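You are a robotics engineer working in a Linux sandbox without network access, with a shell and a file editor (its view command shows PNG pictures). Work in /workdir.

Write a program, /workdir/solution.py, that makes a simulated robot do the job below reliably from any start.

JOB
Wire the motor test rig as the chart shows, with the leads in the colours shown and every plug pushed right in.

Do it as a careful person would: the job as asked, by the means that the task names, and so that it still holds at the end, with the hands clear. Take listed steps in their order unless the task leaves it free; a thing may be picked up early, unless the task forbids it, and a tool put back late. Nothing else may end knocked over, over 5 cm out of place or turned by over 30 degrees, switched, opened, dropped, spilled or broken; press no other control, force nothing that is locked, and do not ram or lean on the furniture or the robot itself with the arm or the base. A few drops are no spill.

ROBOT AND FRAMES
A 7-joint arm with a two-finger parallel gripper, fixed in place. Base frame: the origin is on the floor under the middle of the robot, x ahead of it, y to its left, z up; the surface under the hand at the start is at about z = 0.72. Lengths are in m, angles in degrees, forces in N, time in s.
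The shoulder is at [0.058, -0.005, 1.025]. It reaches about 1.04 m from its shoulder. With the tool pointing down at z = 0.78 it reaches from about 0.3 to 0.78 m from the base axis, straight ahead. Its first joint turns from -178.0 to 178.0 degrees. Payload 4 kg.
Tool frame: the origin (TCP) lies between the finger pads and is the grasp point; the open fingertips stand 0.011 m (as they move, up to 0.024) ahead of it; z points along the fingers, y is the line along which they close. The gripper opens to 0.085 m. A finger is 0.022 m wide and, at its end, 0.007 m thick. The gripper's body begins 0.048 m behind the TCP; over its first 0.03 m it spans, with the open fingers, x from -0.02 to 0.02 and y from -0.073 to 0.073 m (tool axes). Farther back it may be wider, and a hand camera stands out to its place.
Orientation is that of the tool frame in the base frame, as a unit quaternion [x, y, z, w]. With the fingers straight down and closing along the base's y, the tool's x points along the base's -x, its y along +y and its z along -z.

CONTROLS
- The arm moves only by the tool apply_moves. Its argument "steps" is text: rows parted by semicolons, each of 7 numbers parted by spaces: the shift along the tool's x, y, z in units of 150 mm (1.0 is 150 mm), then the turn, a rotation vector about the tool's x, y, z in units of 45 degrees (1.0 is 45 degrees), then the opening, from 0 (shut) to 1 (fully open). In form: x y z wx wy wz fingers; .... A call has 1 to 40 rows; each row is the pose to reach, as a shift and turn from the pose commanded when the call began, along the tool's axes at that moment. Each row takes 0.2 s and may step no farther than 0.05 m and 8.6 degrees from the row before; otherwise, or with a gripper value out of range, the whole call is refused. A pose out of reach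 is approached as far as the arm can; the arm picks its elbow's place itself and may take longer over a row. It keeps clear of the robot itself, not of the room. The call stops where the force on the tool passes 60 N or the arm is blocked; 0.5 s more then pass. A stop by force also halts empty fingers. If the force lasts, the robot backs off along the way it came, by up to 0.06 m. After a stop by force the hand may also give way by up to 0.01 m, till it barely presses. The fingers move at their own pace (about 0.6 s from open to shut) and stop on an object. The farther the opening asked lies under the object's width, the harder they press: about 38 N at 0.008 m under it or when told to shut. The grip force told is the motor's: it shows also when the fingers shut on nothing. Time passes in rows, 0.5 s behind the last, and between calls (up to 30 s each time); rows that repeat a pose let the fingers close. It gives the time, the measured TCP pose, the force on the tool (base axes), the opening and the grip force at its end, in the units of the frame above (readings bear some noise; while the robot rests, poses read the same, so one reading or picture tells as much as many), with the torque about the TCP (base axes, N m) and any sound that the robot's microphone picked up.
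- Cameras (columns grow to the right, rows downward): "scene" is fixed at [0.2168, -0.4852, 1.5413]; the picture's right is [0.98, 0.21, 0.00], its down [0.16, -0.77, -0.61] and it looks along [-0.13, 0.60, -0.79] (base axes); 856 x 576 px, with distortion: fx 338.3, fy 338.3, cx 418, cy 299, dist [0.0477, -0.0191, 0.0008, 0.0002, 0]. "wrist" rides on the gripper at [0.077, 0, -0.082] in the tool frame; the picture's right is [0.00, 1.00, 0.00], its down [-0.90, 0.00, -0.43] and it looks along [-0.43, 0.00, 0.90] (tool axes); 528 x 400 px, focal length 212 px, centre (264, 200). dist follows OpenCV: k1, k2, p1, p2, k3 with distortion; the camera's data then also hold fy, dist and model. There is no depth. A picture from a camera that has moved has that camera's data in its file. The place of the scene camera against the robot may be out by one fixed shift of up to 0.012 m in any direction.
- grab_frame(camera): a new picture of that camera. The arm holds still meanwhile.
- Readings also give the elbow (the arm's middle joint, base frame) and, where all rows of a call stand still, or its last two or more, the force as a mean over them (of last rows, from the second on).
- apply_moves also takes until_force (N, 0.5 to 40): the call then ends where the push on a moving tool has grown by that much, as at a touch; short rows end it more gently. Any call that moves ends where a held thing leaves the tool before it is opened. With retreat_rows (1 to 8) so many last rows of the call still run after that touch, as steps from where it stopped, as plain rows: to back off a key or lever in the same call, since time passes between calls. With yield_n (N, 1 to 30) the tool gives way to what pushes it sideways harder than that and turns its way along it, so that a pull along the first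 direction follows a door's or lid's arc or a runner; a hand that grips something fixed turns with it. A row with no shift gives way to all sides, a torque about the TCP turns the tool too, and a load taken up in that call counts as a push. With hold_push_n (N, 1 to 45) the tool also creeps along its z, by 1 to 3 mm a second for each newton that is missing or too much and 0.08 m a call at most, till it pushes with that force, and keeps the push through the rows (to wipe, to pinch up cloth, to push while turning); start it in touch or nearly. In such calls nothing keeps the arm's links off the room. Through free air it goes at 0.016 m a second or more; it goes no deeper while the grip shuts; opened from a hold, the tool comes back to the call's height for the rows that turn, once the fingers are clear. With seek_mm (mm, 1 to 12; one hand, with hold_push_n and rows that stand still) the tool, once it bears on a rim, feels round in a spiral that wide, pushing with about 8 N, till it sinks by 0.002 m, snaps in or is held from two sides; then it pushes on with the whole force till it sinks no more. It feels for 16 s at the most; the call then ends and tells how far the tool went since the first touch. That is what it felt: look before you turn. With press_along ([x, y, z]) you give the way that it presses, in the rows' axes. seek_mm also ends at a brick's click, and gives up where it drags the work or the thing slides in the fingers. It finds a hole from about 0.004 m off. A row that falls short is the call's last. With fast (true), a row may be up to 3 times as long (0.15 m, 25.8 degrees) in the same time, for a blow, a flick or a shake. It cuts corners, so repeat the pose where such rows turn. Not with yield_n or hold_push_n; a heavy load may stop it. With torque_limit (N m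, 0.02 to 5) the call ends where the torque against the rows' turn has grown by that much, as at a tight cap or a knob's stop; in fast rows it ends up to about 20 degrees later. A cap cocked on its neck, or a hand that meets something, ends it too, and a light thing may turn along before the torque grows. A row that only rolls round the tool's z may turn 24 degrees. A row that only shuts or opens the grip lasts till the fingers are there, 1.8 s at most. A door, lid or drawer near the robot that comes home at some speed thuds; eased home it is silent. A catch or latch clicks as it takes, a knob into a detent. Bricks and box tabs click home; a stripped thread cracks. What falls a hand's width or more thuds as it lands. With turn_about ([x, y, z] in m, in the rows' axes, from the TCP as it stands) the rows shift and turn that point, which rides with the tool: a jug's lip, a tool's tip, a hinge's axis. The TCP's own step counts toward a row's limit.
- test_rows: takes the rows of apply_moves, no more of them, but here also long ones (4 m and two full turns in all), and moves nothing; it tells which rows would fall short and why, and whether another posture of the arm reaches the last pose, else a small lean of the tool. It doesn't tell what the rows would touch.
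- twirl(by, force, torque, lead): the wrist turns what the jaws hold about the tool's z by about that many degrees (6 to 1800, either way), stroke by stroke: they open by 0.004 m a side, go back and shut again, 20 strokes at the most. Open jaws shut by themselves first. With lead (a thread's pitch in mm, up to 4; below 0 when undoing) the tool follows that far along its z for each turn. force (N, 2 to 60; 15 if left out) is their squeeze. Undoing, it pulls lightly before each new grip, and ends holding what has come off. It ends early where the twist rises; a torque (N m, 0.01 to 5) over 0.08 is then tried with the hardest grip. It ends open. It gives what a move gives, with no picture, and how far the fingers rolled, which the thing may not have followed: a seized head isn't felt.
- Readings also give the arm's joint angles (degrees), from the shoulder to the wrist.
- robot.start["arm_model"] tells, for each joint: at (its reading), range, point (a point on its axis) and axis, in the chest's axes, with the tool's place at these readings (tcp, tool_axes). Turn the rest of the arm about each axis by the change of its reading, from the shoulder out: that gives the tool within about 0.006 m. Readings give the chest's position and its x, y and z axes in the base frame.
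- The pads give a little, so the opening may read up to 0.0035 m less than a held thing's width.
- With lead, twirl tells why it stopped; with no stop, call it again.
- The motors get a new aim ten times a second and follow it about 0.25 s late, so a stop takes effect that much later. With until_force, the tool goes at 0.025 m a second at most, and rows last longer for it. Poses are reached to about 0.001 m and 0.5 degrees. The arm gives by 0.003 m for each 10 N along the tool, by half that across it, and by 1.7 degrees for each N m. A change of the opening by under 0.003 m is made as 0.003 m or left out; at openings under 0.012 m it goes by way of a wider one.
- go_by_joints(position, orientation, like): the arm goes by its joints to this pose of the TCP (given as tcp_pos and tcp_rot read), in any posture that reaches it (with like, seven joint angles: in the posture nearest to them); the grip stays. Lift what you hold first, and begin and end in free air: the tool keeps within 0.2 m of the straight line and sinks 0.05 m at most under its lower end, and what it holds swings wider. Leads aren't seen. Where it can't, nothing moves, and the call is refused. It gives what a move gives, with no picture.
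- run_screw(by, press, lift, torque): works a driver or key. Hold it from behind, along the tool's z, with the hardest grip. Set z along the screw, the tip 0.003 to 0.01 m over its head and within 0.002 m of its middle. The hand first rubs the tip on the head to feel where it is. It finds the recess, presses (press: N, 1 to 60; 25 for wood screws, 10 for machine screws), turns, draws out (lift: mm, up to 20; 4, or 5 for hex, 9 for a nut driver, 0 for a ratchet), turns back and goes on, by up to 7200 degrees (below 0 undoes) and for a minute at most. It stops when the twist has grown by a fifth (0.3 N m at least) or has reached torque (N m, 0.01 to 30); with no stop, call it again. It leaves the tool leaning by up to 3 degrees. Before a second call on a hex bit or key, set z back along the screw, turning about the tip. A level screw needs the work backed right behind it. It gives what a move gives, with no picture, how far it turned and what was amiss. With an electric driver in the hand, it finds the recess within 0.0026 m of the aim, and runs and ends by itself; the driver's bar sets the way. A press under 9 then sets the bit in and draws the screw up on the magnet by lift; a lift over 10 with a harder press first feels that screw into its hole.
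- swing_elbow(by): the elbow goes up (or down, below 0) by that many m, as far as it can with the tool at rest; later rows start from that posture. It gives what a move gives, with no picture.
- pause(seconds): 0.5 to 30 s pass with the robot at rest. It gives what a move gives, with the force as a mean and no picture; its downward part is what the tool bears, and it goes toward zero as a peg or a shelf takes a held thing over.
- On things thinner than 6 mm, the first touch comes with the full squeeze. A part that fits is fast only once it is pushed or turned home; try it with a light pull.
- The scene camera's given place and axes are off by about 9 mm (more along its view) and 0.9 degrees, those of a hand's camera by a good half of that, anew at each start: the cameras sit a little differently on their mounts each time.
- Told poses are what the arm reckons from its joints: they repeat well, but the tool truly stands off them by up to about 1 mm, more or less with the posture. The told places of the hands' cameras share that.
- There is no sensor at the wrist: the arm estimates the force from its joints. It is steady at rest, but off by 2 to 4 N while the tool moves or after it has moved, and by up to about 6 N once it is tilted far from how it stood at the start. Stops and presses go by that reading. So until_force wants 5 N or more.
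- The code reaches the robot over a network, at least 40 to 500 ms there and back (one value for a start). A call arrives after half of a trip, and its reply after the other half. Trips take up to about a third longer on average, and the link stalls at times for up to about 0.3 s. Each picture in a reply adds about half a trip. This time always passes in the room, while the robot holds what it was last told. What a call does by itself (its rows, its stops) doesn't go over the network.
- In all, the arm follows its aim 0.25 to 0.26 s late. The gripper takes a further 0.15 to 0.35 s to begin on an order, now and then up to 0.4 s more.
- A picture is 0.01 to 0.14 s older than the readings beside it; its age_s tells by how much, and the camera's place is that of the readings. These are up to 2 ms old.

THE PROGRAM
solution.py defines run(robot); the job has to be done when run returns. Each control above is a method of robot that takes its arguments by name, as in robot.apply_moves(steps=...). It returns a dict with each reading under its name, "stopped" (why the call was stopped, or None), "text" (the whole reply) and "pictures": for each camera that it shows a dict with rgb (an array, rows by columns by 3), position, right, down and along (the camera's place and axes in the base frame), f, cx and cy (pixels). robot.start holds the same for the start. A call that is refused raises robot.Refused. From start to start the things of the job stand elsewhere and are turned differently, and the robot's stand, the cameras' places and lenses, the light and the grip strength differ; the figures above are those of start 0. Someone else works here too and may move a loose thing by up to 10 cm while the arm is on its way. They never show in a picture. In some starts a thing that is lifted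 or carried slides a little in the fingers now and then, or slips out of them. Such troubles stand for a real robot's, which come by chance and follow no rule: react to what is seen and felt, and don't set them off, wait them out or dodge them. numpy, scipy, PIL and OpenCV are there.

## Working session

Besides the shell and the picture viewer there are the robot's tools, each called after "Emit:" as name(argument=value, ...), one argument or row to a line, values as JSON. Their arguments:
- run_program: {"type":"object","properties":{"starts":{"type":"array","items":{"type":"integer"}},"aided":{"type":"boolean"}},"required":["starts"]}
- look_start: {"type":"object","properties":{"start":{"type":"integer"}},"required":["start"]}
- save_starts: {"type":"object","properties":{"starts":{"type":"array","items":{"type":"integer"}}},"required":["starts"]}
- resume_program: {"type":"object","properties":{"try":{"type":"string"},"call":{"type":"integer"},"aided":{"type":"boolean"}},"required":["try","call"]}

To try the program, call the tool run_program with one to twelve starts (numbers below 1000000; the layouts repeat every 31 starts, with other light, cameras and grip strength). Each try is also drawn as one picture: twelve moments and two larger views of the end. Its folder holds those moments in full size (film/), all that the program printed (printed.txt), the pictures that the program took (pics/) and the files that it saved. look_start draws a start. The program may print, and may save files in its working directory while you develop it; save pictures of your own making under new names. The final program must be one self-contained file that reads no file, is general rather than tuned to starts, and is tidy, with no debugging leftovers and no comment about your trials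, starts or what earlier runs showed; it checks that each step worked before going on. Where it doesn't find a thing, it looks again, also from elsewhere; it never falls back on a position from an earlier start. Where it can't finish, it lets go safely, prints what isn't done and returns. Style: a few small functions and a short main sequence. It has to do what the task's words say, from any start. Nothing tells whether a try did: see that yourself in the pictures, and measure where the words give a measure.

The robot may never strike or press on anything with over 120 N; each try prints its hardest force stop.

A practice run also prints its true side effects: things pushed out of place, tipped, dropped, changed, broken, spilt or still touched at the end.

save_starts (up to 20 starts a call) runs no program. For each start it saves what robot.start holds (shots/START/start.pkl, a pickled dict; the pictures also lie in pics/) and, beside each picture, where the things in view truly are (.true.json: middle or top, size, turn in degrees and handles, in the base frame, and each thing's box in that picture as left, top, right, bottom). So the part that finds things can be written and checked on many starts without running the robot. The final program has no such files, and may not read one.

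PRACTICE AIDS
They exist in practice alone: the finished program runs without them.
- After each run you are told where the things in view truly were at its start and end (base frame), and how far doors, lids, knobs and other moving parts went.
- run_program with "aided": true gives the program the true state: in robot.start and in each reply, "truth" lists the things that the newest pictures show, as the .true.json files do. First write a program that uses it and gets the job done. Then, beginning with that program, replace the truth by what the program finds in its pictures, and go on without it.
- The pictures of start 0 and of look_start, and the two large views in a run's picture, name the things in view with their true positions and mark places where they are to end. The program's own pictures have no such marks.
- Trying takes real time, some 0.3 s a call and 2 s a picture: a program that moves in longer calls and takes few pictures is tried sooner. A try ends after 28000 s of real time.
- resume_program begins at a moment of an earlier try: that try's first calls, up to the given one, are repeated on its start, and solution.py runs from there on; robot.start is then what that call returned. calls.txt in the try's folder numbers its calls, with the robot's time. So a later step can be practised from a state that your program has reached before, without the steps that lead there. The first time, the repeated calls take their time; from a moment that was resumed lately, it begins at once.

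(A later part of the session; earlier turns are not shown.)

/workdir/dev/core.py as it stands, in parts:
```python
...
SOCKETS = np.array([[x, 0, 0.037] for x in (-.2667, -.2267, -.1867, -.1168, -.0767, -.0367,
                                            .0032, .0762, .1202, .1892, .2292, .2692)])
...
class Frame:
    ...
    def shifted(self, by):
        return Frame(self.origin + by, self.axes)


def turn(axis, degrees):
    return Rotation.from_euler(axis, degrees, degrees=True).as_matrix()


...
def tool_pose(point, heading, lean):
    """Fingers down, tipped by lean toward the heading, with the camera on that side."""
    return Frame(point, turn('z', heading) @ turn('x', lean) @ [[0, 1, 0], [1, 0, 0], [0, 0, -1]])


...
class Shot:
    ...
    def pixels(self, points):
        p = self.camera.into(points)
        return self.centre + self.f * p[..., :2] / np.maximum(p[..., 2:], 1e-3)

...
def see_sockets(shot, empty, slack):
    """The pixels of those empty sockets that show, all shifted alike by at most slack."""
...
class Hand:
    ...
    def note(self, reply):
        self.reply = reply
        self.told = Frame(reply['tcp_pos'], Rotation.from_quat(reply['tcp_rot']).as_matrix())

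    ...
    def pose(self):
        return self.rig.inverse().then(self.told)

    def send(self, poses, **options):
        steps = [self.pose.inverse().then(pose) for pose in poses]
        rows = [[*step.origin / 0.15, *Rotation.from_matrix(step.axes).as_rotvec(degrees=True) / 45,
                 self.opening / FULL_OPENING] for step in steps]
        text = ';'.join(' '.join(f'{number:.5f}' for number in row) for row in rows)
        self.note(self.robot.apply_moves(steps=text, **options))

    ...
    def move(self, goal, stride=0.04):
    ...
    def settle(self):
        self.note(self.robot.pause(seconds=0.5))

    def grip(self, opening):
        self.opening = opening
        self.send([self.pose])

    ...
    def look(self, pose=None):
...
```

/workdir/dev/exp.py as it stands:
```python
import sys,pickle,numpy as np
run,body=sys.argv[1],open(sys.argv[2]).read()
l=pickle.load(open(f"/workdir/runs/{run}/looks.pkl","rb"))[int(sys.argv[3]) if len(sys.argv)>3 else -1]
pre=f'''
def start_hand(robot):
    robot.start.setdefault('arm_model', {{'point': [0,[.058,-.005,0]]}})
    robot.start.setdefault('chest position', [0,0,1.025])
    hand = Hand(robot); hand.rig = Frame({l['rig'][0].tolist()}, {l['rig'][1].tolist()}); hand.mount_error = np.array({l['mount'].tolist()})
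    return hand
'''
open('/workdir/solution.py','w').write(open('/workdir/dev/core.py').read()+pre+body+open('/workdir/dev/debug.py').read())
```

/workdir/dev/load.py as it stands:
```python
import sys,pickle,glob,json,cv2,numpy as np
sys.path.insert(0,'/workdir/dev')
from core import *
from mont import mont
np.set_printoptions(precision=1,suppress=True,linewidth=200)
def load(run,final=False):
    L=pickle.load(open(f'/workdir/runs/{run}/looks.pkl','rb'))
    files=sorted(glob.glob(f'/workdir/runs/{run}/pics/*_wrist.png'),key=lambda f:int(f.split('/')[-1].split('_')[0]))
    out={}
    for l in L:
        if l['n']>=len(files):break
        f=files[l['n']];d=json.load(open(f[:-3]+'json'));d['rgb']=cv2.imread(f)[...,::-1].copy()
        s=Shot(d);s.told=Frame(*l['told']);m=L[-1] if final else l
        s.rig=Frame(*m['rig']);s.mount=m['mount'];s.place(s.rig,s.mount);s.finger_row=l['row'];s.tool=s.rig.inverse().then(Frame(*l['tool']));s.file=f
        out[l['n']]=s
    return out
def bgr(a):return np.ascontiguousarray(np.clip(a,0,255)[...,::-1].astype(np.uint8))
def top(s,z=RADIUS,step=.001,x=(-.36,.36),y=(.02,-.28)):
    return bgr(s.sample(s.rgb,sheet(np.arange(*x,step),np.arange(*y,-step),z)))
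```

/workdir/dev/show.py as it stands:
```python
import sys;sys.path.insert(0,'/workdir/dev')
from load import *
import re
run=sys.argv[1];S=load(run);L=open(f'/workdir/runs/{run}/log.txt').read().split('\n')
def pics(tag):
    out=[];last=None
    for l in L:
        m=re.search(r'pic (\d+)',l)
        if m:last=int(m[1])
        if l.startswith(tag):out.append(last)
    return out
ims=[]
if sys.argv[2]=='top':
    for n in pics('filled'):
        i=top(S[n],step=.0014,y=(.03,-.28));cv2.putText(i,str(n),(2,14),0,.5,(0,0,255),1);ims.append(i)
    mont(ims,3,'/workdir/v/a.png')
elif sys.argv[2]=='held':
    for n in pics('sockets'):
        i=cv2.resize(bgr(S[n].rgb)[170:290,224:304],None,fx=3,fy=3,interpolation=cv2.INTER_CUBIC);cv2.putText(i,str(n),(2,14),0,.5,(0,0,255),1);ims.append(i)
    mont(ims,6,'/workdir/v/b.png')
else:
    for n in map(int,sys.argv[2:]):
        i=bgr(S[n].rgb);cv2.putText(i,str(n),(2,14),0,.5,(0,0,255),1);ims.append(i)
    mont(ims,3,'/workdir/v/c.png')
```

```bash
cd /workdir; cat > dev/x2.py <<'EOF'
def nudge(hand, d, n=1, **k):
    v = hand.pose.axes.T @ np.array(d) / .15
    hand.note(hand.robot.apply_moves(steps=';'.join('%.5f %.5f %.5f 0 0 0 %.4f' % (*(v*(i+1)/n), hand.opening/.085) for i in range(n)), **k))
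def tell(hand):
    print(hand.pose.origin*1000, 'l%.1f' % np.degrees(np.arcsin(hand.pose.axes[2,0])), hand.reply['wrist_force'] @ hand.rig.axes, hand.reply.get('heard'), hand.reply['stopped'])
def run(robot):
    hand = start_hand(robot); hand.opening = 0
    tip = hand.pose.axes.T @ [0,.037,-.022]
    hand.send([hand.pose]*5, hold_push_n=12, seek_mm=6, turn_about=tip.round(4).tolist(), press_along=hand.pose.axes[1].round(4).tolist())
    tell(hand); print(hand.reply['text'])
    for i in range(18):
        nudge(hand, [0,.002,0]); tell(hand)
        if hand.reply['stopped'] or (hand.reply['wrist_force'] @ hand.rig.axes)[1] < -48: break
    hand.opening = .024
    nudge(hand, [0,0,0]); tell(hand)
    hand.move(hand.pose.shifted(-0.05 * hand.pose.axes[:, 2]))
    hand.look(tool_pose([.269,-.1,.14],0,10))
EOF
python dev/exp.py 011_start9 dev/x2.py 19
```

```text
(no output)
```

Emit:
resume_program(
  try="011_start9",
  call=85,
)

```text
start 9: the program ran to its end; ended at 181 s after 25 calls; force stops 0; side effects: none; picture: runs/013_start9/film.png
truly, at the start (base frame, m): red test lead middle [0.304, 0.474, 0.742]; red plug middle [0.375, 0.381, 0.746], turned 48.0 degrees; red plug middle [0.403, 0.412, 0.746], turned 48.0 degrees; black test lead middle [0.542, 0.158, 0.742]; black plug middle [0.443, 0.22, 0.746], turned 48.0 degrees; black plug middle [0.471, 0.251, 0.746], turned 48.0 degrees; yellow test lead middle [0.254, 0.419, 0.742]; yellow plug middle [0.325, 0.326, 0.746], turned 48.0 degrees; yellow plug middle [0.353, 0.358, 0.746], turned 48.0 degrees; green test lead middle [0.353, 0.529, 0.742]; green plug middle [0.424, 0.436, 0.746], turned 48.0 degrees; green plug middle [0.452, 0.467, 0.746], turned 48.0 degrees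; blue test lead middle [0.592, 0.214, 0.742]; blue plug middle [0.493, 0.275, 0.746], turned 48.0 degrees; blue plug middle [0.521, 0.306, 0.746], turned 48.0 degrees
truly, at the end (base frame, m): red test lead middle [0.312, 0.472, 0.742]; red plug middle [0.387, 0.382, 0.746], turned 50.0 degrees; red plug middle [0.414, 0.415, 0.746], turned 50.0 degrees; black test lead middle [0.562, 0.165, 0.742]; black plug middle [0.461, 0.223, 0.746], turned 50.0 degrees; black plug middle [0.488, 0.256, 0.746], turned 50.0 degrees; yellow test lead middle [0.265, 0.415, 0.742]; yellow plug middle [0.339, 0.326, 0.746], turned 50.0 degrees; yellow plug middle [0.366, 0.358, 0.746], turned 50.0 degrees; green test lead middle [0.631, 0.246, 0.771]; green plug middle [0.749, 0.269, 0.776], turned -40.0 degrees; green plug middle [0.635, 0.364, 0.776], turned 141.0 degrees; blue test lead middle [0.61, 0.222, 0.742]; blue plug middle [0.509, 0.28, 0.746], turned 50.0 degrees; blue plug middle [0.536, 0.312, 0.746], turned 50.0 degrees; test rig board middle [0.495, 0.387, 0.787], turned -40.0 degrees
[269.1 -29.9  61.2] l19.1 [-1.6 -0.8  2.3] None stopped in row 5: it sank and bears again, or is held from two sides; the commanded pose is now the measured one
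time: 152.1
tcp_pos: [0.7179, 0.2372, 0.8002]
tcp_rot: [0.901, 0.401, 0.152, -0.067]
wrist_force: [-1.7, 0.5, 2.3]
mean force: [-5.53, -2.24, 3.48]
wrist_torque: [-0.2, -0.12, 0.02]
width: 0.0116
gripper_force: 40.5
joint angles: [6.2, 57.5, -19.6, 66.6, 9.4, 41.5, 27.1]
elbow: [0.4121, 0.033, 1.2528]
joints allow a turn about the tool's z of: [240.0, -180.0]
the tool went since the first touch: [0.0038, 0.0048, 0.0006]
chest position: [0.0001, -0.0001, 1.0247]
chest axes: [[1.0, 0.0, 0.0], [0.0, 1.0, 0.0], [0.0, 0.0, 1.0]]
stopped in row 5: it sank and bears again, or is held from two sides; the commanded pose is now the measured one
[269.2 -29.8  61.3] l19.0 [-2.7 -4.3  3.3] None None
[269.2 -29.7  61.3] l18.8 [-3.  -6.6  4.1] None None
[269.3 -29.6  61.3] l18.4 [ -4.3 -12.    5.7] None None
[269.3 -29.5  61.2] l18.2 [ -4.5 -14.3   6.2] None None
[269.4 -28.2  60.1] l18.0 [ -5.3 -15.9   5.2] None None
[269.3 -27.6  59.9] l18.0 [ -5.6 -18.5   6. ] None None
[269.3 -26.9  59.6] l17.6 [ -6.4 -21.    6.4] None None
[269.2 -26.4  59.6] l17.5 [ -6.5 -23.1   6.3] None None
[269.  -22.4  59.4] l17.7 [ -4.3 -18.3   5.3] snap None
[269.  -22.2  59.3] l17.5 [ -5.2 -22.3   7.4] None None
[269.  -21.5  58.6] l17.3 [ -5.5 -24.5   7.1] None None
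[270.1 -11.9  58.3] l17.6 [-1.2 -8.8  0.4] None None
[270.1 -11.9  58.2] l17.8 [ -2.6 -12.3   1.3] None None
[270.1 -11.9  58.2] l17.7 [ -3.  -15.1   2. ] None None
[270.1 -11.7  58.4] l17.4 [ -3.6 -19.6   4. ] None None
[270.2 -11.6  58.5] l17.2 [ -4.  -21.9   4.9] None None
[270.4 -11.3  58.5] l17.0 [ -5.2 -26.1   5.9] None None
[271.3  -0.2  58. ] l17.8 [-0.4 -8.3  0. ] None None
[271.4  -0.3  58.1] l17.7 [-1.3  0.6  0.4] None None
```

```bash
cd /workdir; cat > dev/x2.py <<'EOF'
def nudge(hand, d, pitch=0, n=1, **k):
    v = hand.pose.axes.T @ np.array(d) / .15
    w = hand.pose.axes.T @ np.array([pitch/45,0,0])
    tip = (hand.pose.axes.T @ [0,.03,-.022]).round(4).tolist()
    hand.note(hand.robot.apply_moves(steps=';'.join('%.5f %.5f %.5f %.5f %.5f %.5f %.4f' % (*(v*(i+1)/n), *(w*(i+1)/n), hand.opening/.085) for i in range(n)), turn_about=tip, **k))
def tell(hand):
    print(hand.pose.origin*1000, 'l%.1f' % np.degrees(np.arcsin(hand.pose.axes[2,0])), hand.reply['wrist_force'] @ hand.rig.axes, hand.reply.get('heard') or '', hand.reply['stopped'] and 'stop' or '')
def run(robot):
    hand = start_hand(robot); hand.opening = 0
    ready = hand.pose
    for gain, rot in ((0.0002, 0), (0.0002, 0.3), (0, 0.3)):
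        print('gain', gain, rot)
        hand.move(ready); hand.settle()
        f0 = hand.reply['wrist_force'] @ hand.rig.axes
        tip = hand.pose.axes.T @ [0,.037,-.022]
        hand.send([hand.pose]*5, hold_push_n=10, seek_mm=6, turn_about=tip.round(4).tolist(), press_along=hand.pose.axes[1].round(4).tolist())
        tell(hand)
        for i in range(14):
            f = hand.reply['wrist_force'] @ hand.rig.axes - f0
            nudge(hand, [gain*f[0],.002,gain*f[2]], rot); tell(hand)
            if hand.reply['stopped'] or hand.reply.get('heard') or (hand.reply['wrist_force'] @ hand.rig.axes)[1] < -24: break
        print('back')
        for j in range(9):
            f = hand.reply['wrist_force'] @ hand.rig.axes - f0
            nudge(hand, [gain*f[0],-.004,gain*f[2]], -rot*(j<4)*2); tell(hand)
            if hand.pose.origin[1] < -.038: break
    hand.look(tool_pose([.269,-.1,.14],0,10))
EOF
python dev/exp.py 011_start9 dev/x2.py 19
```

```text
(no output)
```

Emit:
resume_program(
  try="011_start9",
  call=85,
)

```text
start 9: the program ran to its end; ended at 245 s after 71 calls; force stops 0; side effects: wr green lead a is still touched; picture: runs/014_start9/film.png
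truly, at the start (base frame, m): red test lead middle [0.304, 0.474, 0.742]; red plug middle [0.375, 0.381, 0.746], turned 48.0 degrees; red plug middle [0.403, 0.412, 0.746], turned 48.0 degrees; black test lead middle [0.542, 0.158, 0.742]; black plug middle [0.443, 0.22, 0.746], turned 48.0 degrees; black plug middle [0.471, 0.251, 0.746], turned 48.0 degrees; yellow test lead middle [0.254, 0.419, 0.742]; yellow plug middle [0.325, 0.326, 0.746], turned 48.0 degrees; yellow plug middle [0.353, 0.358, 0.746], turned 48.0 degrees; green test lead middle [0.353, 0.529, 0.742]; green plug middle [0.424, 0.436, 0.746], turned 48.0 degrees; green plug middle [0.452, 0.467, 0.746], turned 48.0 degrees; blue test lead middle [0.592, 0.214, 0.742]; blue plug middle [0.493, 0.275, 0.746], turned 48.0 degrees; blue plug middle [0.521, 0.306, 0.746], turned 48.0 degrees
truly, at the end (base frame, m): red test lead middle [0.307, 0.473, 0.742]; red plug middle [0.38, 0.382, 0.746], turned 49.0 degrees; red plug middle [0.408, 0.413, 0.746], turned 49.0 degrees; black test lead middle [0.551, 0.161, 0.742]; black plug middle [0.451, 0.221, 0.746], turned 49.0 degrees; black plug middle [0.478, 0.253, 0.746], turned 49.0 degrees; yellow test lead middle [0.259, 0.417, 0.742]; yellow plug middle [0.331, 0.326, 0.746], turned 49.0 degrees; yellow plug middle [0.359, 0.357, 0.746], turned 49.0 degrees; green test lead middle [0.604, 0.222, 0.799]; green plug middle [0.678, 0.195, 0.855], turned -61.0 degrees; green plug middle [0.627, 0.358, 0.776], turned 140.0 degrees; blue test lead middle [0.599, 0.217, 0.742]; blue plug middle [0.499, 0.277, 0.746], turned 49.0 degrees; blue plug middle [0.527, 0.308, 0.746], turned 49.0 degrees; test rig board middle [0.488, 0.384, 0.787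], turned -41.0 degrees

[270.  -19.6  60.1] l18.1 [-0.3 -9.3 -1.9]  
[269.9 -19.5  60.1] l18.0 [ -0.9 -12.9   0.1]  
[270.  -19.4  60.2] l17.8 [ -1.9 -17.    1.8]  
[270.  -19.2  60.3] l17.6 [ -2.4 -19.6   2.4]  
[270.8 -11.7  60. ] l18.0 [-1.1 -9.9 -0.5]  
[270.7 -11.6  60. ] l17.9 [ -1.8 -13.2  -0.4]  
back
[270.7 -11.8  59.9] l18.3 [ 0.  -6.4 -2.1]  
[270.6 -11.9  59.7] l18.7 [ 1.2  0.5 -4.3]  
[270.5 -12.1  59.3] l19.3 [ 2.7  7.8 -4.8]  
[270.5 -12.4  59.3] l19.8 [ 2.7 12.4 -5.5]  
[270.6 -14.3  60.2] l20.1 [ 0.6 14.1 -2.7]  
[270.4 -25.6  59.8] l19.3 [-1.7  1.1  1.4]  
[270.9 -29.5  60.3] l19.3 [-1.8  0.8  0.6]  
[270.9 -33.7  59.7] l19.2 [-0.7  0.7  1.2]  
[271.  -37.4  59.7] l19.4 [-0.7  0.3  1.1]  
gain 0.0002 0.3
[270.7 -14.   61.3] l19.1 [-0.6 -0.1  2.4]  stop
[270.8 -14.   61.3] l19.0 [-2.  -4.6  3.5]  
[270.8 -14.   61.3] l19.1 [-2.5 -7.1  4.3]  
[270.9 -14.   61.1] l19.1 [ -3.4 -12.2   5.6]  
[271.  -14.1  60.9] l19.4 [ -3.9 -14.    4.7]  
[270.4 -12.8  60.2] l19.2 [ -3.  -14.9   4.4]  
[270.4 -12.3  59.7] l19.8 [ -2.5 -16.4   4.2]  
[270.8 -12.2  59.7] l19.6 [ -2.6 -19.1   4.6]  
[270.9 -11.6  59.5] l19.7 [ -3.3 -20.6   4.7]  
[270.4  -7.6  59.2] l20.2 [ -2.9 -17.1   3.6] snap 
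back
[270.6  -7.6  59.1] l20.3 [-1.4 -8.9  0.4]  
[270.3  -7.6  59.2] l20.1 [ 0.5 -1.8 -1.9]  
[270.4  -7.5  59.3] l19.8 [ 1.9  4.6 -3. ]  
[270.3  -7.6  59.3] l20.0 [ 3.2 11.7 -4. ]  
[270.2  -7.8  59.2] l20.4 [ 2.9 16.8 -5.4]  
[269.9 -14.   59.5] l20.2 [-0.6  9.5 -0.6]  
[269.8 -14.2  59.4] l20.5 [ 0.6 16.7 -3.4]  
[269.8 -17.9  59.4] l20.5 [-0.  17.9 -2.3]  
[270.7 -31.3  56.5] l19.4 [-1.2  1.3  1.5] pop 
gain 0 0.3
[269.6 -20.3  60.2] l19.0 [-1.6 -0.2  1.7]  stop
[269.8 -20.3  60.3] l18.8 [-3.2 -4.8  3.8]  
[269.9 -20.3  60.1] l19.2 [-3.2 -6.5  4.2]  
[269.8 -19.9  60. ] l19.3 [-2.7 -8.5  4.2]  
[270.1 -19.2  60. ] l19.3 [ -4.2 -12.8   5.7]  
[270.1 -18.7  59.4] l19.8 [ -4.7 -14.1   5.4]  
[270.4 -18.3  58.8] l19.7 [ -5.1 -16.7   6.5]  
[270.3 -17.7  57.6] l20.1 [ -5.4 -19.3   6.6]  
[270.3 -17.6  57.6] l19.7 [ -6.1 -22.6   8.4]  
[270.3 -17.5  57.5] l19.8 [ -6.6 -25.1   9.2]  
back
[270.3 -17.4  57.4] l19.9 [ -4.7 -17.9   6. ]  
[270.1 -17.3  57.5] l19.8 [ -2.7 -11.3   3.3]  
[270.2 -17.1  57.8] l19.1 [-1.9 -4.5  1.2]  
[269.8 -17.   58.2] l19.2 [ 0.   2.2 -2.4]  
[269.9 -20.1  58. ] l19.4 [-0.   6.  -2.9]  
[270.4 -26.9  60.4] l19.3 [-0.8 -0.5  1.2]  
[270.  -29.5  60.2] l19.4 [-0.3  0.5  0.7]  
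[269.3 -34.3  59.8] l19.3 [-1.2  0.6  1.1]  
[270.3 -38.2  60.6] l19.4 [-0.3  1.1  1.9]
```

```bash
cd /workdir; head -20 runs/014_start9/printed.txt
```

```text
gain 0.0002 0
[268.9 -30.   60.7] l19.6 [-0.8 -0.2  2. ]  stop
[268.9 -29.9  60.7] l19.5 [-2.4 -4.6  3.3]  
[269.  -29.9  60.9] l19.2 [-2.3 -6.3  3.7]  
[269.1 -29.7  61. ] l18.7 [ -3.2 -10.9   4.2]  
[269.1 -29.5  61. ] l18.6 [ -3.3 -13.1   3.6]  
[269.3 -29.6  60.9] l18.4 [ -3.7 -15.5   4.6]  
[269.2 -29.5  61. ] l18.1 [ -3.  -17.5   4.2]  
[269.3 -27.7  60.3] l17.9 [ -2.6 -18.2   3.1]  
[269.3 -27.5  60.5] l17.6 [ -3.2 -21.6   3.1]  
[270.  -19.6  60.1] l18.1 [-0.3 -9.3 -1.9]  
[269.9 -19.5  60.1] l18.0 [ -0.9 -12.9   0.1]  
[270.  -19.4  60.2] l17.8 [ -1.9 -17.    1.8]  
[270.  -19.2  60.3] l17.6 [ -2.4 -19.6   2.4]  
[270.8 -11.7  60. ] l18.0 [-1.1 -9.9 -0.5]  
[270.7 -11.6  60. ] l17.9 [ -1.8 -13.2  -0.4]  
back
[270.7 -11.8  59.9] l18.3 [ 0.  -6.4 -2.1]  
[270.6 -11.9  59.7] l18.7 [ 1.2  0.5 -4.3]  
[270.5 -12.1  59.3] l19.3 [ 2.7  7.8 -4.8]  
```

```bash
cd /workdir; cat > dev/x2.py <<'EOF'
def rows(hand, ys, **k):
    v = hand.pose.axes[1] / .15
    hand.note(hand.robot.apply_moves(steps=';'.join('%.5f %.5f %.5f 0 0 0 %.4f' % (*(v*y), hand.opening/.085) for y in ys), **k))
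def tell(hand, *a):
    print(*a, hand.pose.origin*1000, 'l%.1f' % np.degrees(np.arcsin(hand.pose.axes[2,0])), hand.reply['wrist_force'] @ hand.rig.axes, hand.reply.get('heard') or '', hand.reply['stopped'] and 'stop' or '')
def run(robot):
    hand = start_hand(robot); hand.opening = 0
    tip = hand.pose.axes.T @ [0,.037,-.022]
    hand.send([hand.pose]*5, hold_push_n=10, seek_mm=6, turn_about=tip.round(4).tolist(), press_along=hand.pose.axes[1].round(4).tolist())
    tell(hand)
    for x in (.008, .010, .012, .014, .016, .018):
        rows(hand, [-.004, -.004, x]); tell(hand, x)
        if hand.reply.get('heard'): break
        rows(hand, [-x/2, -x]); tell(hand)
    hand.opening = .024
    rows(hand, [0]); tell(hand)
    hand.move(hand.pose.shifted(-0.05 * hand.pose.axes[:, 2]))
    shot = hand.look(tool_pose([.23,-.1,.12],0,15))
    print(see_sockets(shot, [9,10], .02), shot.pixels(SOCKETS[[9,10]]))
EOF
python dev/exp.py 011_start9 dev/x2.py 19
```

```text
(no output)
```

Emit:
resume_program(
  try="011_start9",
  call=85,
)

```text
start 9: the program ran to its end; ended at 177 s after 18 calls; force stops 0; side effects: none; picture: runs/015_start9/film.png
truly, at the start (base frame, m): red test lead middle [0.304, 0.474, 0.742]; red plug middle [0.375, 0.381, 0.746], turned 48.0 degrees; red plug middle [0.403, 0.412, 0.746], turned 48.0 degrees; black test lead middle [0.542, 0.158, 0.742]; black plug middle [0.443, 0.22, 0.746], turned 48.0 degrees; black plug middle [0.471, 0.251, 0.746], turned 48.0 degrees; yellow test lead middle [0.254, 0.419, 0.742]; yellow plug middle [0.325, 0.326, 0.746], turned 48.0 degrees; yellow plug middle [0.353, 0.358, 0.746], turned 48.0 degrees; green test lead middle [0.353, 0.529, 0.742]; green plug middle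 [0.424, 0.436, 0.746], turned 48.0 degrees; green plug middle [0.452, 0.467, 0.746], turned 48.0 degrees; blue test lead middle [0.592, 0.214, 0.742]; blue plug middle [0.493, 0.275, 0.746], turned 48.0 degrees; blue plug middle [0.521, 0.306, 0.746], turned 48.0 degrees
truly, at the end (base frame, m): red test lead middle [0.303, 0.474, 0.742]; red plug middle [0.375, 0.381, 0.746], turned 48.0 degrees; red plug middle [0.403, 0.413, 0.746], turned 48.0 degrees; black test lead middle [0.542, 0.158, 0.742]; black plug middle [0.443, 0.22, 0.746], turned 48.0 degrees; black plug middle [0.471, 0.251, 0.746], turned 48.0 degrees; yellow test lead middle [0.254, 0.419, 0.742]; yellow plug middle [0.325, 0.326, 0.746], turned 48.0 degrees; yellow plug middle [0.353, 0.357, 0.746], turned 48.0 degrees; green test lead middle [0.614, 0.235, 0.771]; green plug middle [0.732, 0.254, 0.776], turned -44.0 degrees; green plug middle [0.622, 0.354, 0.776], turned 139.0 degrees; blue test lead middle [0.592, 0.214, 0.742]; blue plug middle [0.493, 0.275, 0.746], turned 48.0 degrees; blue plug middle [0.521, 0.306, 0.746], turned 48.0 degrees; test rig board middle [0.483, 0.382, 0.787], turned -42.0 degrees
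[269.2 -30.8  61.3] l19.1 [-2.  -0.3  1.8]  stop
0.008 [269.2 -29.7  61.2] l18.5 [ -4.2 -11.9   5.7]  
[268.9 -30.1  60.8] l19.3 [-0.4  1.5  0.6]  
0.01 [269.2 -29.5  60.8] l18.2 [ -3.3 -15.5   5.7]  
[268.7 -30.   60.1] l19.3 [0.2 1.7 0.5]  
0.012 [269.2 -28.   60. ] l18.1 [ -3.3 -15.5   5.9]  
[268.9 -28.2  59.4] l19.2 [ 0.6  4.2 -1.9]  
0.014 [269.4 -27.4  59.8] l18.0 [ -3.6 -18.2   6.1]  
[269.  -28.1  59.1] l19.3 [ 0.9  5.5 -1.7]  
0.016 [269.2 -26.8  59.7] l17.8 [ -3.4 -20.    6.7]  
[268.7 -27.3  58.7] l19.4 [ 1.6  6.7 -3.2]  
0.018 [269.2 -22.3  58.7] l18.0 [ -3.9 -18.9   6.2] snap 
[269.2 -22.2  58.9] l18.0 [-1.  -0.2  1.8]  
{9: array([209. , 102.3]), 10: array([258.1, 102.5])} [[209.3 102.5]
 [258.3 102.7]]
```

```bash
cd /workdir; cat > dev/x2.py <<'EOF'
def rows(hand, ys, dz=0, **k):
    v = hand.pose.axes[1] / .15; u = hand.pose.axes[2] / .15
    hand.note(hand.robot.apply_moves(steps=';'.join('%.5f %.5f %.5f 0 0 0 %.4f' % (*(v*y+u*dz), hand.opening/.085) for y in ys), **k))
def tell(hand, *a):
    print(*a, 't%.1f' % hand.reply['time'], hand.pose.origin*1000, 'l%.1f' % np.degrees(np.arcsin(hand.pose.axes[2,0])), hand.reply['wrist_force'] @ hand.rig.axes, hand.reply.get('heard') or '', hand.reply['stopped'] or '')
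def run(robot):
    hand = start_hand(robot); hand.opening = 0
    tip = hand.pose.axes.T @ [0,.037,-.022]
    hand.send([hand.pose]*5, hold_push_n=10, seek_mm=6, turn_about=tip.round(4).tolist(), press_along=hand.pose.axes[1].round(4).tolist())
    tell(hand)
    rows(hand, [0], dz=.003); tell(hand)
    for x in (.018, .022, .026, .03, .035):
        rows(hand, [-.004, -.004, x, .004]); tell(hand, x)
        if hand.reply.get('heard'): break
        rows(hand, [-.004]); tell(hand)
    hand.opening = .024
    rows(hand, [0]); tell(hand)
    hand.move(hand.pose.shifted(-0.05 * hand.pose.axes[:, 2]))
    shot = hand.look(tool_pose([.23,-.1,.12],0,15))
    print(see_sockets(shot, [9,10], .02), shot.pixels(SOCKETS[[9,10]]))
EOF
python dev/exp.py 011_start9 dev/x2.py 19
```

```text
(no output)
```

Emit:
resume_program(
  try="011_start9",
  call=85,
)

```text
start 9: the program ran to its end; ended at 176 s after 18 calls; force stops 0; side effects: none; picture: runs/016_start9/film.png
truly, at the start (base frame, m): red test lead middle [0.304, 0.474, 0.742]; red plug middle [0.375, 0.381, 0.746], turned 48.0 degrees; red plug middle [0.403, 0.412, 0.746], turned 48.0 degrees; black test lead middle [0.542, 0.158, 0.742]; black plug middle [0.443, 0.22, 0.746], turned 48.0 degrees; black plug middle [0.471, 0.251, 0.746], turned 48.0 degrees; yellow test lead middle [0.254, 0.419, 0.742]; yellow plug middle [0.325, 0.326, 0.746], turned 48.0 degrees; yellow plug middle [0.353, 0.358, 0.746], turned 48.0 degrees; green test lead middle [0.353, 0.529, 0.742]; green plug middle [0.424, 0.436, 0.746], turned 48.0 degrees; green plug middle [0.452, 0.467, 0.746], turned 48.0 degrees; blue test lead middle [0.592, 0.214, 0.742]; blue plug middle [0.493, 0.275, 0.746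], turned 48.0 degrees; blue plug middle [0.521, 0.306, 0.746], turned 48.0 degrees
truly, at the end (base frame, m): red test lead middle [0.304, 0.472, 0.742]; red plug middle [0.377, 0.381, 0.746], turned 50.0 degrees; red plug middle [0.405, 0.412, 0.746], turned 50.0 degrees; black test lead middle [0.544, 0.16, 0.742]; black plug middle [0.442, 0.218, 0.746], turned 50.0 degrees; black plug middle [0.472, 0.25, 0.746], turned 50.0 degrees; yellow test lead middle [0.255, 0.417, 0.742]; yellow plug middle [0.327, 0.325, 0.746], turned 50.0 degrees; yellow plug middle [0.356, 0.357, 0.746], turned 49.0 degrees; green test lead middle [0.616, 0.236, 0.772]; green plug middle [0.733, 0.253, 0.777], turned -46.0 degrees; green plug middle [0.625, 0.356, 0.776], turned 139.0 degrees; blue test lead middle [0.596, 0.216, 0.742]; blue plug middle [0.495, 0.275, 0.746], turned 49.0 degrees; blue plug middle [0.523, 0.306, 0.746], turned 50.0 degrees; test rig board middle [0.486, 0.383, 0.787], turned -42.0 degrees
t152.1 [269.2 -30.8  61.3] l19.1 [-2.  -0.3  1.8]  stopped in row 5: it sank and bears again, or is held from two sides; the commanded pose is now the measured one
t153.1 [269.1 -30.7  61.4] l18.9 [-0.9  2.6 -3. ]  
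0.018 t154.9 [269.1 -28.6  61. ] l18.6 [-0.7 -1.8 -5.3]  
t156.0 [268.8 -28.8  61.4] l19.1 [ 1.   3.8 -6.5]  
0.022 t157.8 [269.6 -21.9  61.5] l19.6 [ 1.6  6.9 -9. ]  
t159.0 [269.6 -24.1  61.8] l20.1 [ 2.9 12.8 -9.8]  
0.026 t160.7 [269.5 -20.4  61.9] l20.0 [ 3.2 11.9 -9.6]  
t161.8 [269.4 -23.   61.8] l20.2 [ 2.4 13.3 -9.3]  
0.03 t163.4 [269.6 -21.1  62. ] l19.9 [ 1.9 11.4 -9.8]  
t164.5 [269.  -23.9  62.2] l20.0 [ 2.4 12.9 -9.6]  
0.035 t166.2 [269.4 -22.3  62. ] l19.7 [ 2.3  7.7 -7.8]  
t167.3 [269.4 -22.5  62.1] l20.1 [ 3.6 16.2 -9.9]  
t169.6 [269.4 -22.5  62.3] l20.1 [-2.1  1.   1.9]  
{9: array([211.7,  98.6]), 10: array([260.7,  98.4])} [[210.6 103.6]
 [259.2 103.9]]
```

```bash
cd /workdir; cat > dev/x2.py <<'EOF'
def rows(hand, ys, dz=0, **k):
    v = hand.pose.axes[1] / .15; u = hand.pose.axes[2] / .15
    hand.note(hand.robot.apply_moves(steps=';'.join('%.5f %.5f %.5f 0 0 0 %.4f' % (*(v*y+u*dz), hand.opening/.085) for y in ys), **k))
def tell(hand, *a):
    print(*a, hand.pose.origin*1000, 'l%.1f' % np.degrees(np.arcsin(hand.pose.axes[2,0])), hand.reply['wrist_force'] @ hand.rig.axes, hand.reply.get('heard') or '')
def run(robot):
    hand = start_hand(robot); hand.opening = 0
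    tip = hand.pose.axes.T @ [0,.037,-.022]
    hand.send([hand.pose]*5, hold_push_n=10, seek_mm=6, turn_about=tip.round(4).tolist(), press_along=hand.pose.axes[1].round(4).tolist())
    rows(hand, [0.008], dz=-.004); tell(hand)
    for x in range(16):
        rows(hand, [.002]); tell(hand)
        if hand.pose.origin[1] > -.018: break
    hand.opening = .024
    rows(hand, [0]); tell(hand)
    hand.move(hand.pose.shifted(-0.05 * hand.pose.axes[:, 2]))
EOF
python dev/exp.py 011_start9 dev/x2.py 19
```

```text
(no output)
```

Emit:
resume_program(
  try="011_start9",
  call=85,
)

```text
start 9: the program ran to its end; ended at 172 s after 18 calls; force stops 0; side effects: none; picture: runs/017_start9/film.png
truly, at the start (base frame, m): red test lead middle [0.304, 0.474, 0.742]; red plug middle [0.375, 0.381, 0.746], turned 48.0 degrees; red plug middle [0.403, 0.412, 0.746], turned 48.0 degrees; black test lead middle [0.542, 0.158, 0.742]; black plug middle [0.443, 0.22, 0.746], turned 48.0 degrees; black plug middle [0.471, 0.251, 0.746], turned 48.0 degrees; yellow test lead middle [0.254, 0.419, 0.742]; yellow plug middle [0.325, 0.326, 0.746], turned 48.0 degrees; yellow plug middle [0.353, 0.358, 0.746], turned 48.0 degrees; green test lead middle [0.353, 0.529, 0.742]; green plug middle [0.424, 0.436, 0.746], turned 48.0 degrees; green plug middle [0.452, 0.467, 0.746], turned 48.0 degrees; blue test lead middle [0.592, 0.214, 0.742]; blue plug middle [0.493, 0.275, 0.746], turned 48.0 degrees; blue plug middle [0.521, 0.306, 0.746], turned 48.0 degrees
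truly, at the end (base frame, m): red test lead middle [0.306, 0.473, 0.742]; red plug middle [0.378, 0.382, 0.746], turned 49.0 degrees; red plug middle [0.406, 0.414, 0.746], turned 48.0 degrees; black test lead middle [0.547, 0.16, 0.742]; black plug middle [0.448, 0.221, 0.746], turned 47.0 degrees; black plug middle [0.476, 0.253, 0.746], turned 48.0 degrees; yellow test lead middle [0.257, 0.418, 0.742]; yellow plug middle [0.329, 0.327, 0.746], turned 49.0 degrees; yellow plug middle [0.357, 0.358, 0.746], turned 49.0 degrees; green test lead middle [0.62, 0.239, 0.77]; green plug middle [0.738, 0.26, 0.776], turned -38.0 degrees; green plug middle [0.626, 0.358, 0.776], turned 140.0 degrees; blue test lead middle [0.596, 0.216, 0.742]; blue plug middle [0.497, 0.277, 0.746], turned 47.0 degrees; blue plug middle [0.525, 0.308, 0.746], turned 48.0 degrees; test rig board middle [0.486, 0.384, 0.787], turned -41.0 degrees
[269.2 -28.8  59.6] l18.7 [ -3.9 -11.6   7.9] 
[269.3 -28.1  59.3] l18.4 [ -4.4 -14.1   7.8] 
[269.3 -27.4  58.7] l18.3 [ -4.8 -16.6   8.9] 
[269.4 -27.   58.3] l18.1 [ -4.3 -18.5   8.8] 
[269.3 -26.6  57.7] l17.9 [ -4.9 -20.7   9.8] 
[269.5 -26.2  57.6] l17.5 [ -6.5 -25.7  10.7] 
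[269.6 -25.7  57.4] l17.4 [ -6.3 -27.4  11.4] 
[269.7 -25.4  57.3] l17.0 [ -5.8 -28.   11.6] 
[269.3 -24.8  57.4] l16.9 [ -5.4 -28.5  12.2] 
[269.4 -24.2  57.4] l16.6 [ -5.2 -28.4  12.4] 
[269.3 -23.5  57.5] l16.4 [ -4.8 -28.9  11.6] 
[269.1 -20.2  57.1] l16.5 [ -5.3 -27.4  10.5] 
[269.7 -18.7  56.9] l16.5 [ -5.6 -27.2  10.8] snap
[269.6 -17.2  57. ] l16.2 [ -4.8 -26.9  11.4] 
[275.  -11.4  56.7] l17.5 [ -0.5 -23.    6.5]
```

```bash
cd /workdir; cat > dev/x2.py <<'EOF'
def rows(hand, ys, dz=0, **k):
    v = hand.pose.axes[1] / .15; u = hand.pose.axes[2] / .15
    hand.note(hand.robot.apply_moves(steps=';'.join('%.5f %.5f %.5f 0 0 0 %.4f' % (*(v*y+u*dz), hand.opening/.085) for y in ys), **k))
def wiggle(hand, axis, angles, tip):
    w = hand.pose.axes[axis] / 45
    hand.note(hand.robot.apply_moves(steps=';'.join('0 0 0 %.5f %.5f %.5f 0' % (*(w*a),) for a in angles), turn_about=tip.round(4).tolist()))
def tell(hand, *a):
    print(*a, hand.pose.origin*1000, 'l%.1f' % np.degrees(np.arcsin(hand.pose.axes[2,0])), hand.reply['wrist_force'] @ hand.rig.axes, hand.reply.get('heard') or '')
    return hand.reply.get('heard')
def run(robot):
    hand = start_hand(robot); hand.opening = 0
    tip = hand.pose.axes.T @ [0,.033,-.0223]
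    hand.send([hand.pose]*5, hold_push_n=10, seek_mm=6, turn_about=tip.round(4).tolist(), press_along=hand.pose.axes[1].round(4).tolist())
    rows(hand, [0.006]); tell(hand)
    for x in range(6):
        rows(hand, [.002]); tell(hand)
        wiggle(hand, 1, [6,12,6,0,-6,-12,-6,0]*2, tip)
        if tell(hand, 'twist'): break
    rows(hand, [-.008]); tell(hand)
    hand.opening = .024
    rows(hand, [0]); tell(hand)
    hand.move(hand.pose.shifted(-0.05 * hand.pose.axes[:, 2]))
EOF
python dev/exp.py 011_start9 dev/x2.py 19
```

```text
(no output)
```

Emit:
resume_program(
  try="011_start9",
  call=85,
)

```text
start 9: the program ran to its end; ended at 177 s after 11 calls; force stops 0; side effects: none; picture: runs/018_start9/film.png
truly, at the start (base frame, m): red test lead middle [0.304, 0.474, 0.742]; red plug middle [0.375, 0.381, 0.746], turned 48.0 degrees; red plug middle [0.403, 0.412, 0.746], turned 48.0 degrees; black test lead middle [0.542, 0.158, 0.742]; black plug middle [0.443, 0.22, 0.746], turned 48.0 degrees; black plug middle [0.471, 0.251, 0.746], turned 48.0 degrees; yellow test lead middle [0.254, 0.419, 0.742]; yellow plug middle [0.325, 0.326, 0.746], turned 48.0 degrees; yellow plug middle [0.353, 0.358, 0.746], turned 48.0 degrees; green test lead middle [0.353, 0.529, 0.742]; green plug middle [0.424, 0.436, 0.746], turned 48.0 degrees; green plug middle [0.452, 0.467, 0.746], turned 48.0 degrees; blue test lead middle [0.592, 0.214, 0.742]; blue plug middle [0.493, 0.275, 0.746], turned 48.0 degrees; blue plug middle [0.521, 0.306, 0.746], turned 48.0 degrees
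truly, at the end (base frame, m): red test lead middle [0.303, 0.474, 0.742]; red plug middle [0.375, 0.381, 0.746], turned 48.0 degrees; red plug middle [0.403, 0.413, 0.746], turned 48.0 degrees; black test lead middle [0.542, 0.158, 0.742]; black plug middle [0.443, 0.22, 0.746], turned 48.0 degrees; black plug middle [0.471, 0.251, 0.746], turned 48.0 degrees; yellow test lead middle [0.254, 0.419, 0.742]; yellow plug middle [0.325, 0.326, 0.746], turned 48.0 degrees; yellow plug middle [0.353, 0.357, 0.746], turned 48.0 degrees; green test lead middle [0.614, 0.235, 0.771]; green plug middle [0.732, 0.254, 0.776], turned -43.0 degrees; green plug middle [0.622, 0.354, 0.776], turned 139.0 degrees; blue test lead middle [0.592, 0.214, 0.742]; blue plug middle [0.493, 0.275, 0.746], turned 48.0 degrees; blue plug middle [0.521, 0.306, 0.746], turned 48.0 degrees; test rig board middle [0.483, 0.382, 0.787], turned -42.0 degrees
[269.4 -29.7  61.2] l18.7 [ -4.6 -11.    5.4] 
[269.4 -29.5  61.1] l18.4 [ -5.  -13.9   6.1] 
twist [269.1 -27.1  59.5] l18.5 [-2.1 -8.3  2.6] 
[269.1 -27.1  59.6] l18.3 [ -3.1 -12.4   3.9] 
twist [268.8 -26.   59.4] l18.3 [-2.7 -9.1  2. ] 
[268.8 -26.   59.4] l18.2 [ -2.6 -11.8   3.3] 
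twist [269.3 -23.3  59. ] l18.7 [-3.7 -7.2  1.4] snap
[269.2 -23.4  58.8] l19.1 [ 0.1  7.5 -4.8] 
[269.3 -23.4  59. ] l19.0 [-1.2 -0.   1.7]
```

```bash
cd /workdir; cat > dev/x2.py <<'EOF'
def tell(hand, *a):
    print(*a, 't%.1f' % hand.reply['time'], hand.pose.origin*1000, 'l%.1f' % np.degrees(np.arcsin(hand.pose.axes[2,0])), hand.reply['wrist_force'] @ hand.rig.axes, hand.reply.get('heard') or '', hand.reply['stopped'])
    return hand.reply.get('heard')
def run(robot):
    hand = start_hand(robot); hand.opening = 0
    tip = hand.pose.axes.T @ [0,.033,-.0223]
    hand.send([hand.pose]*5, hold_push_n=10, seek_mm=6, turn_about=tip.round(4).tolist(), press_along=hand.pose.axes[1].round(4).tolist())
    tell(hand)
    for x in range(4):
        hand.send([Frame(hand.pose.origin, turn('y', a) @ hand.pose.axes) for a in [6,12,6,0,-6,-12,-6,0]*2], hold_push_n=13, turn_about=tip.round(4).tolist(), press_along=hand.pose.axes[1].round(4).tolist())
        tell(hand, 'twist')
    hand.send([hand.pose.shifted([0,-.006,0])]); tell(hand)
    hand.grip(.024); tell(hand)
    hand.move(hand.pose.shifted(-0.05 * hand.pose.axes[:, 2]))
EOF
python dev/exp.py 011_start9 dev/x2.py 19
```

```text
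(no output)
```

Emit:
resume_program(
  try="011_start9",
  call=85,
)

```text
start 9: the program ran to its end; ended at 174 s after 8 calls; force stops 0; side effects: none; picture: runs/019_start9/film.png
truly, at the start (base frame, m): red test lead middle [0.304, 0.474, 0.742]; red plug middle [0.375, 0.381, 0.746], turned 48.0 degrees; red plug middle [0.403, 0.412, 0.746], turned 48.0 degrees; black test lead middle [0.542, 0.158, 0.742]; black plug middle [0.443, 0.22, 0.746], turned 48.0 degrees; black plug middle [0.471, 0.251, 0.746], turned 48.0 degrees; yellow test lead middle [0.254, 0.419, 0.742]; yellow plug middle [0.325, 0.326, 0.746], turned 48.0 degrees; yellow plug middle [0.353, 0.358, 0.746], turned 48.0 degrees; green test lead middle [0.353, 0.529, 0.742]; green plug middle [0.424, 0.436, 0.746], turned 48.0 degrees; green plug middle [0.452, 0.467, 0.746], turned 48.0 degrees; blue test lead middle [0.592, 0.214, 0.742]; blue plug middle [0.493, 0.275, 0.746], turned 48.0 degrees; blue plug middle [0.521, 0.306, 0.746], turned 48.0 degrees
truly, at the end (base frame, m): red test lead middle [0.303, 0.474, 0.742]; red plug middle [0.375, 0.381, 0.746], turned 48.0 degrees; red plug middle [0.403, 0.413, 0.746], turned 48.0 degrees; black test lead middle [0.542, 0.158, 0.742]; black plug middle [0.443, 0.22, 0.746], turned 48.0 degrees; black plug middle [0.471, 0.251, 0.746], turned 48.0 degrees; yellow test lead middle [0.254, 0.419, 0.742]; yellow plug middle [0.325, 0.326, 0.746], turned 48.0 degrees; yellow plug middle [0.353, 0.357, 0.746], turned 48.0 degrees; green test lead middle [0.614, 0.235, 0.771]; green plug middle [0.732, 0.254, 0.776], turned -41.0 degrees; green plug middle [0.622, 0.354, 0.776], turned 139.0 degrees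; blue test lead middle [0.592, 0.214, 0.742]; blue plug middle [0.493, 0.275, 0.746], turned 48.0 degrees; blue plug middle [0.521, 0.306, 0.746], turned 48.0 degrees; test rig board middle [0.483, 0.382, 0.787], turned -42.0 degrees
t152.1 [269.2 -30.8  61.3] l19.1 [-2.  -0.3  1.8]  stopped in row 5: it sank and bears again, or is held from two sides; the commanded pose is now the measured one
twist t156.1 [269.  -26.6  59.3] l18.1 [ -2.6 -12.9   3.3]  None
twist t160.3 [268.9 -23.5  59.2] l18.0 [ -3.8 -12.8   3.4] snap None
twist t164.4 [269.  -21.7  58.6] l17.9 [ -2.7 -12.8   3.2]  None
twist t168.6 [268.9 -21.4  58.4] l18.0 [ -3.4 -14.3   3.3]  None
t169.7 [268.9 -21.7  58.1] l18.5 [-0.7 -1.6 -1. ]  None
t171.2 [268.6 -19.2  61.2] l19.2 [-2.5  1.6  1.1]  None
```

```bash
cd /workdir; for s in 0 2 9; do grep -n -A16 -m1 "plan_grasp" runs/011_start$s/log.txt | cut -c1-170 | grep -v "pic\|pause" | head -9; grep -m2 "fit_plug" runs/011_start$s/log.txt; echo; done; grep -m1 -A6 plan_grasp runs/009_start0/log.txt | cut -c1-170; python dev/show.py 011_start9 9 10 11 12 13 14
```

```text
39:plan_grasp skew 60 lean 25 open 63
40-  #35 apply t48.8 [-93.2 -46.8 136.8] h-30.4 l24.6 F [ 0.2 -0.6 -0.1] w63.2 q [45, 35, 5, 97, 15, 26, -36]   
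41-  #36 apply t50.0 [-93.4 -46.   45.5] h-30.9 l25.1 F [-0.4  0.3 -0.7] w63.2 q [47, 45, 9, 101, 16, 12, -39]   
42-  #37 apply t51.4 [-92.8 -46.4  26.9] h-30.7 l25.0 F [ 0.3 -0.6  0.4] w63.2 q [48, 47, 11, 101, 16, 10, -40] {'until_force': 12}  
43-  #38 apply t53.0 [-92.5 -44.9  35.2] h-30.8 l25.5 F [-0.3 -3.2 10.9] w0.0 q [48, 46, 11, 101, 16, 10, -40]   
44-TROUBLE in take the fingers did not close on the green plug
45-  #39 apply t54.6 [-92.5 -44.8  34.9] h-30.8 l25.6 F [-0.2 -0.5 -0.4] w23.9 q [48, 46, 11, 101, 16, 10, -40]   
46-  #40 apply t55.5 [-103.6  -65.3   72.4] h-30.8 l25.1 F [-0.3  0.2 -0.2] w23.9 q [49, 40, 10, 104, 15, 14, -40]   
47-  #41 apply t56.3 [-103.6  -63.1   80.5] h-30.8 l25.6 F [-0.4 -0.8 -0.9] w23.9 q [50, 40, 11, 104, 15, 14, -40]   
fit_plug [-87.8 -37.4   7.8 -90.7   4. ] [0.88, 0.9]
fit_plug [-78.5 -29.    7.2 -74.5   3.9] [0.87, 0.89]

40:plan_grasp skew 50 lean 30 open 46
41-  #36 apply t56.6 [-96.3 -46.6 137.5] h-40.5 l30.0 F [ 1.7 -0.3  1.2] w45.9 q [76, 29, 12, 114, 44, 28, -95]   
42-  #37 apply t57.8 [-95.2 -46.6  45.7] h-40.5 l30.0 F [ 2.7 -1.6  0.6] w45.9 q [84, 43, 25, 117, 52, 12, -110]   
43-  #38 apply t59.2 [-95.5 -46.5  26.9] h-40.5 l30.0 F [ 3.1 -1.1  2.4] w45.9 q [86, 46, 28, 117, 53, 8, -112] {'until_force': 12}  
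44-  #39 apply t61.0 [-97.4 -46.   34.2] h-40.7 l30.3 F [ 2.6 -4.5 16.4] w0.0 q [86, 45, 28, 117, 52, 9, -112]   
45-TROUBLE in take the fingers did not close on the green plug
46-  #40 apply t62.6 [-97.6 -45.5  34. ] h-40.7 l30.3 F [ 3.  -1.1  2.2] w24.1 q [86, 45, 28, 117, 52, 9, -112]   
47-  #41 apply t63.6 [-111.9  -65.6   70.6] h-40.6 l29.9 F [ 2.9  0.6 -0.1] w24.1 q [86, 38, 23, 119, 50, 16, -109]   
48-  #42 apply t64.4 [-114.4  -64.4   76.7] h-40.5 l30.6 F [ 2.4 -0.3  1.5] w24.1 q [87, 37, 23, 118, 50, 17, -109]   
fit_plug [-87.9 -37.3   7.1 -90.5   2.1] [0.88, 0.9]
fit_plug [-84.8 -30.    6.7 -84.9   1.5] [0.89, 0.91]

39:plan_grasp skew 50 lean 30 open 46
40-  #35 apply t61.2 [-96.2 -46.5 137.1] h-40.1 l29.9 F [-0.7  0.7  1.5] w46.0 q [67, 39, 6, 92, 36, 37, -82]   
41-  #36 apply t62.7 [-94.4 -45.5  44.8] h-40.0 l29.9 F [-1.4  0.4  1.6] w46.0 q [71, 48, 12, 96, 40, 24, -91]   
42-  #37 apply t64.4 [-95.8 -45.9  27.7] h-40.0 l29.9 F [-1.   0.8  1.3] w46.0 q [72, 51, 14, 96, 40, 22, -92] {'until_force': 12}  
43-  #38 apply t66.4 [-98.5 -44.5  35.9] h-40.5 l30.5 F [-3.4 -1.7 13.2] w0.0 q [73, 50, 14, 96, 40, 22, -93]   
44-TROUBLE in take the fingers did not close on the green plug
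45-  #39 apply t68.4 [-98.2 -44.6  35.2] h-40.5 l30.5 F [-0.9  0.5  1.8] w24.1 q [73, 50, 14, 96, 40, 22, -93]   
46-  #40 apply t69.7 [-111.9  -65.7   71.2] h-40.3 l30.1 F [-0.4  0.3  1.3] w24.1 q [74, 44, 13, 98, 39, 27, -92]   
47-  #41 apply t70.8 [-114.   -64.7   77.9] h-40.7 l30.5 F [-1.1 -0.1  0.6] w24.1 q [75, 44, 13, 98, 39, 27, -92]   
fit_plug [-87.8 -37.    6.3 -90.1   2.4] [0.86, 0.89]
fit_plug [-82.2 -29.7   6.2 -68.7   3.1] [0.87, 0.9]

plan_grasp (50, 30, np.float64(0.046136114963014715))
  #32 apply t49.4 [-94.7 -45.2 138. ] h-41.0 l30.0 F [-0.6 -0.1  0.5] w46.5 q [61, 37, 23, 100, 10, 22, -46]   
  #33 apply t50.7 [-94.8 -45.   44.9] h-40.4 l30.0 F [-0.5 -0.8  0.6] w46.5 q [61, 48, 24, 102, 9, 9, -49]   
  #34 apply t52.1 [-94.2 -45.2  27. ] h-40.9 l30.0 F [-0.9 -0.2  0.6] w46.5 q [61, 50, 24, 102, 8, 7, -50] {'until_force': 12}  
  #35 apply t53.5 [-94.4 -44.6  30. ] h-40.8 l30.1 F [-0.6 -1.   4.3] w12.1 q [62, 50, 24, 102, 8, 7, -50]   
  #36 apply t55.2 [-93.4 -45.6  76.2] h-40.8 l29.9 F [-1.1 -0.4  0.1] w12.1 q [61, 44, 24, 102, 9, 13, -48]   
  #37 apply t56.1 [-94.7 -44.6  79.9] h-41.0 l30.4 F [-1.1 -0.2 -0.8] w12.1 q [62, 44, 25, 102, 9, 13, -48]   
```

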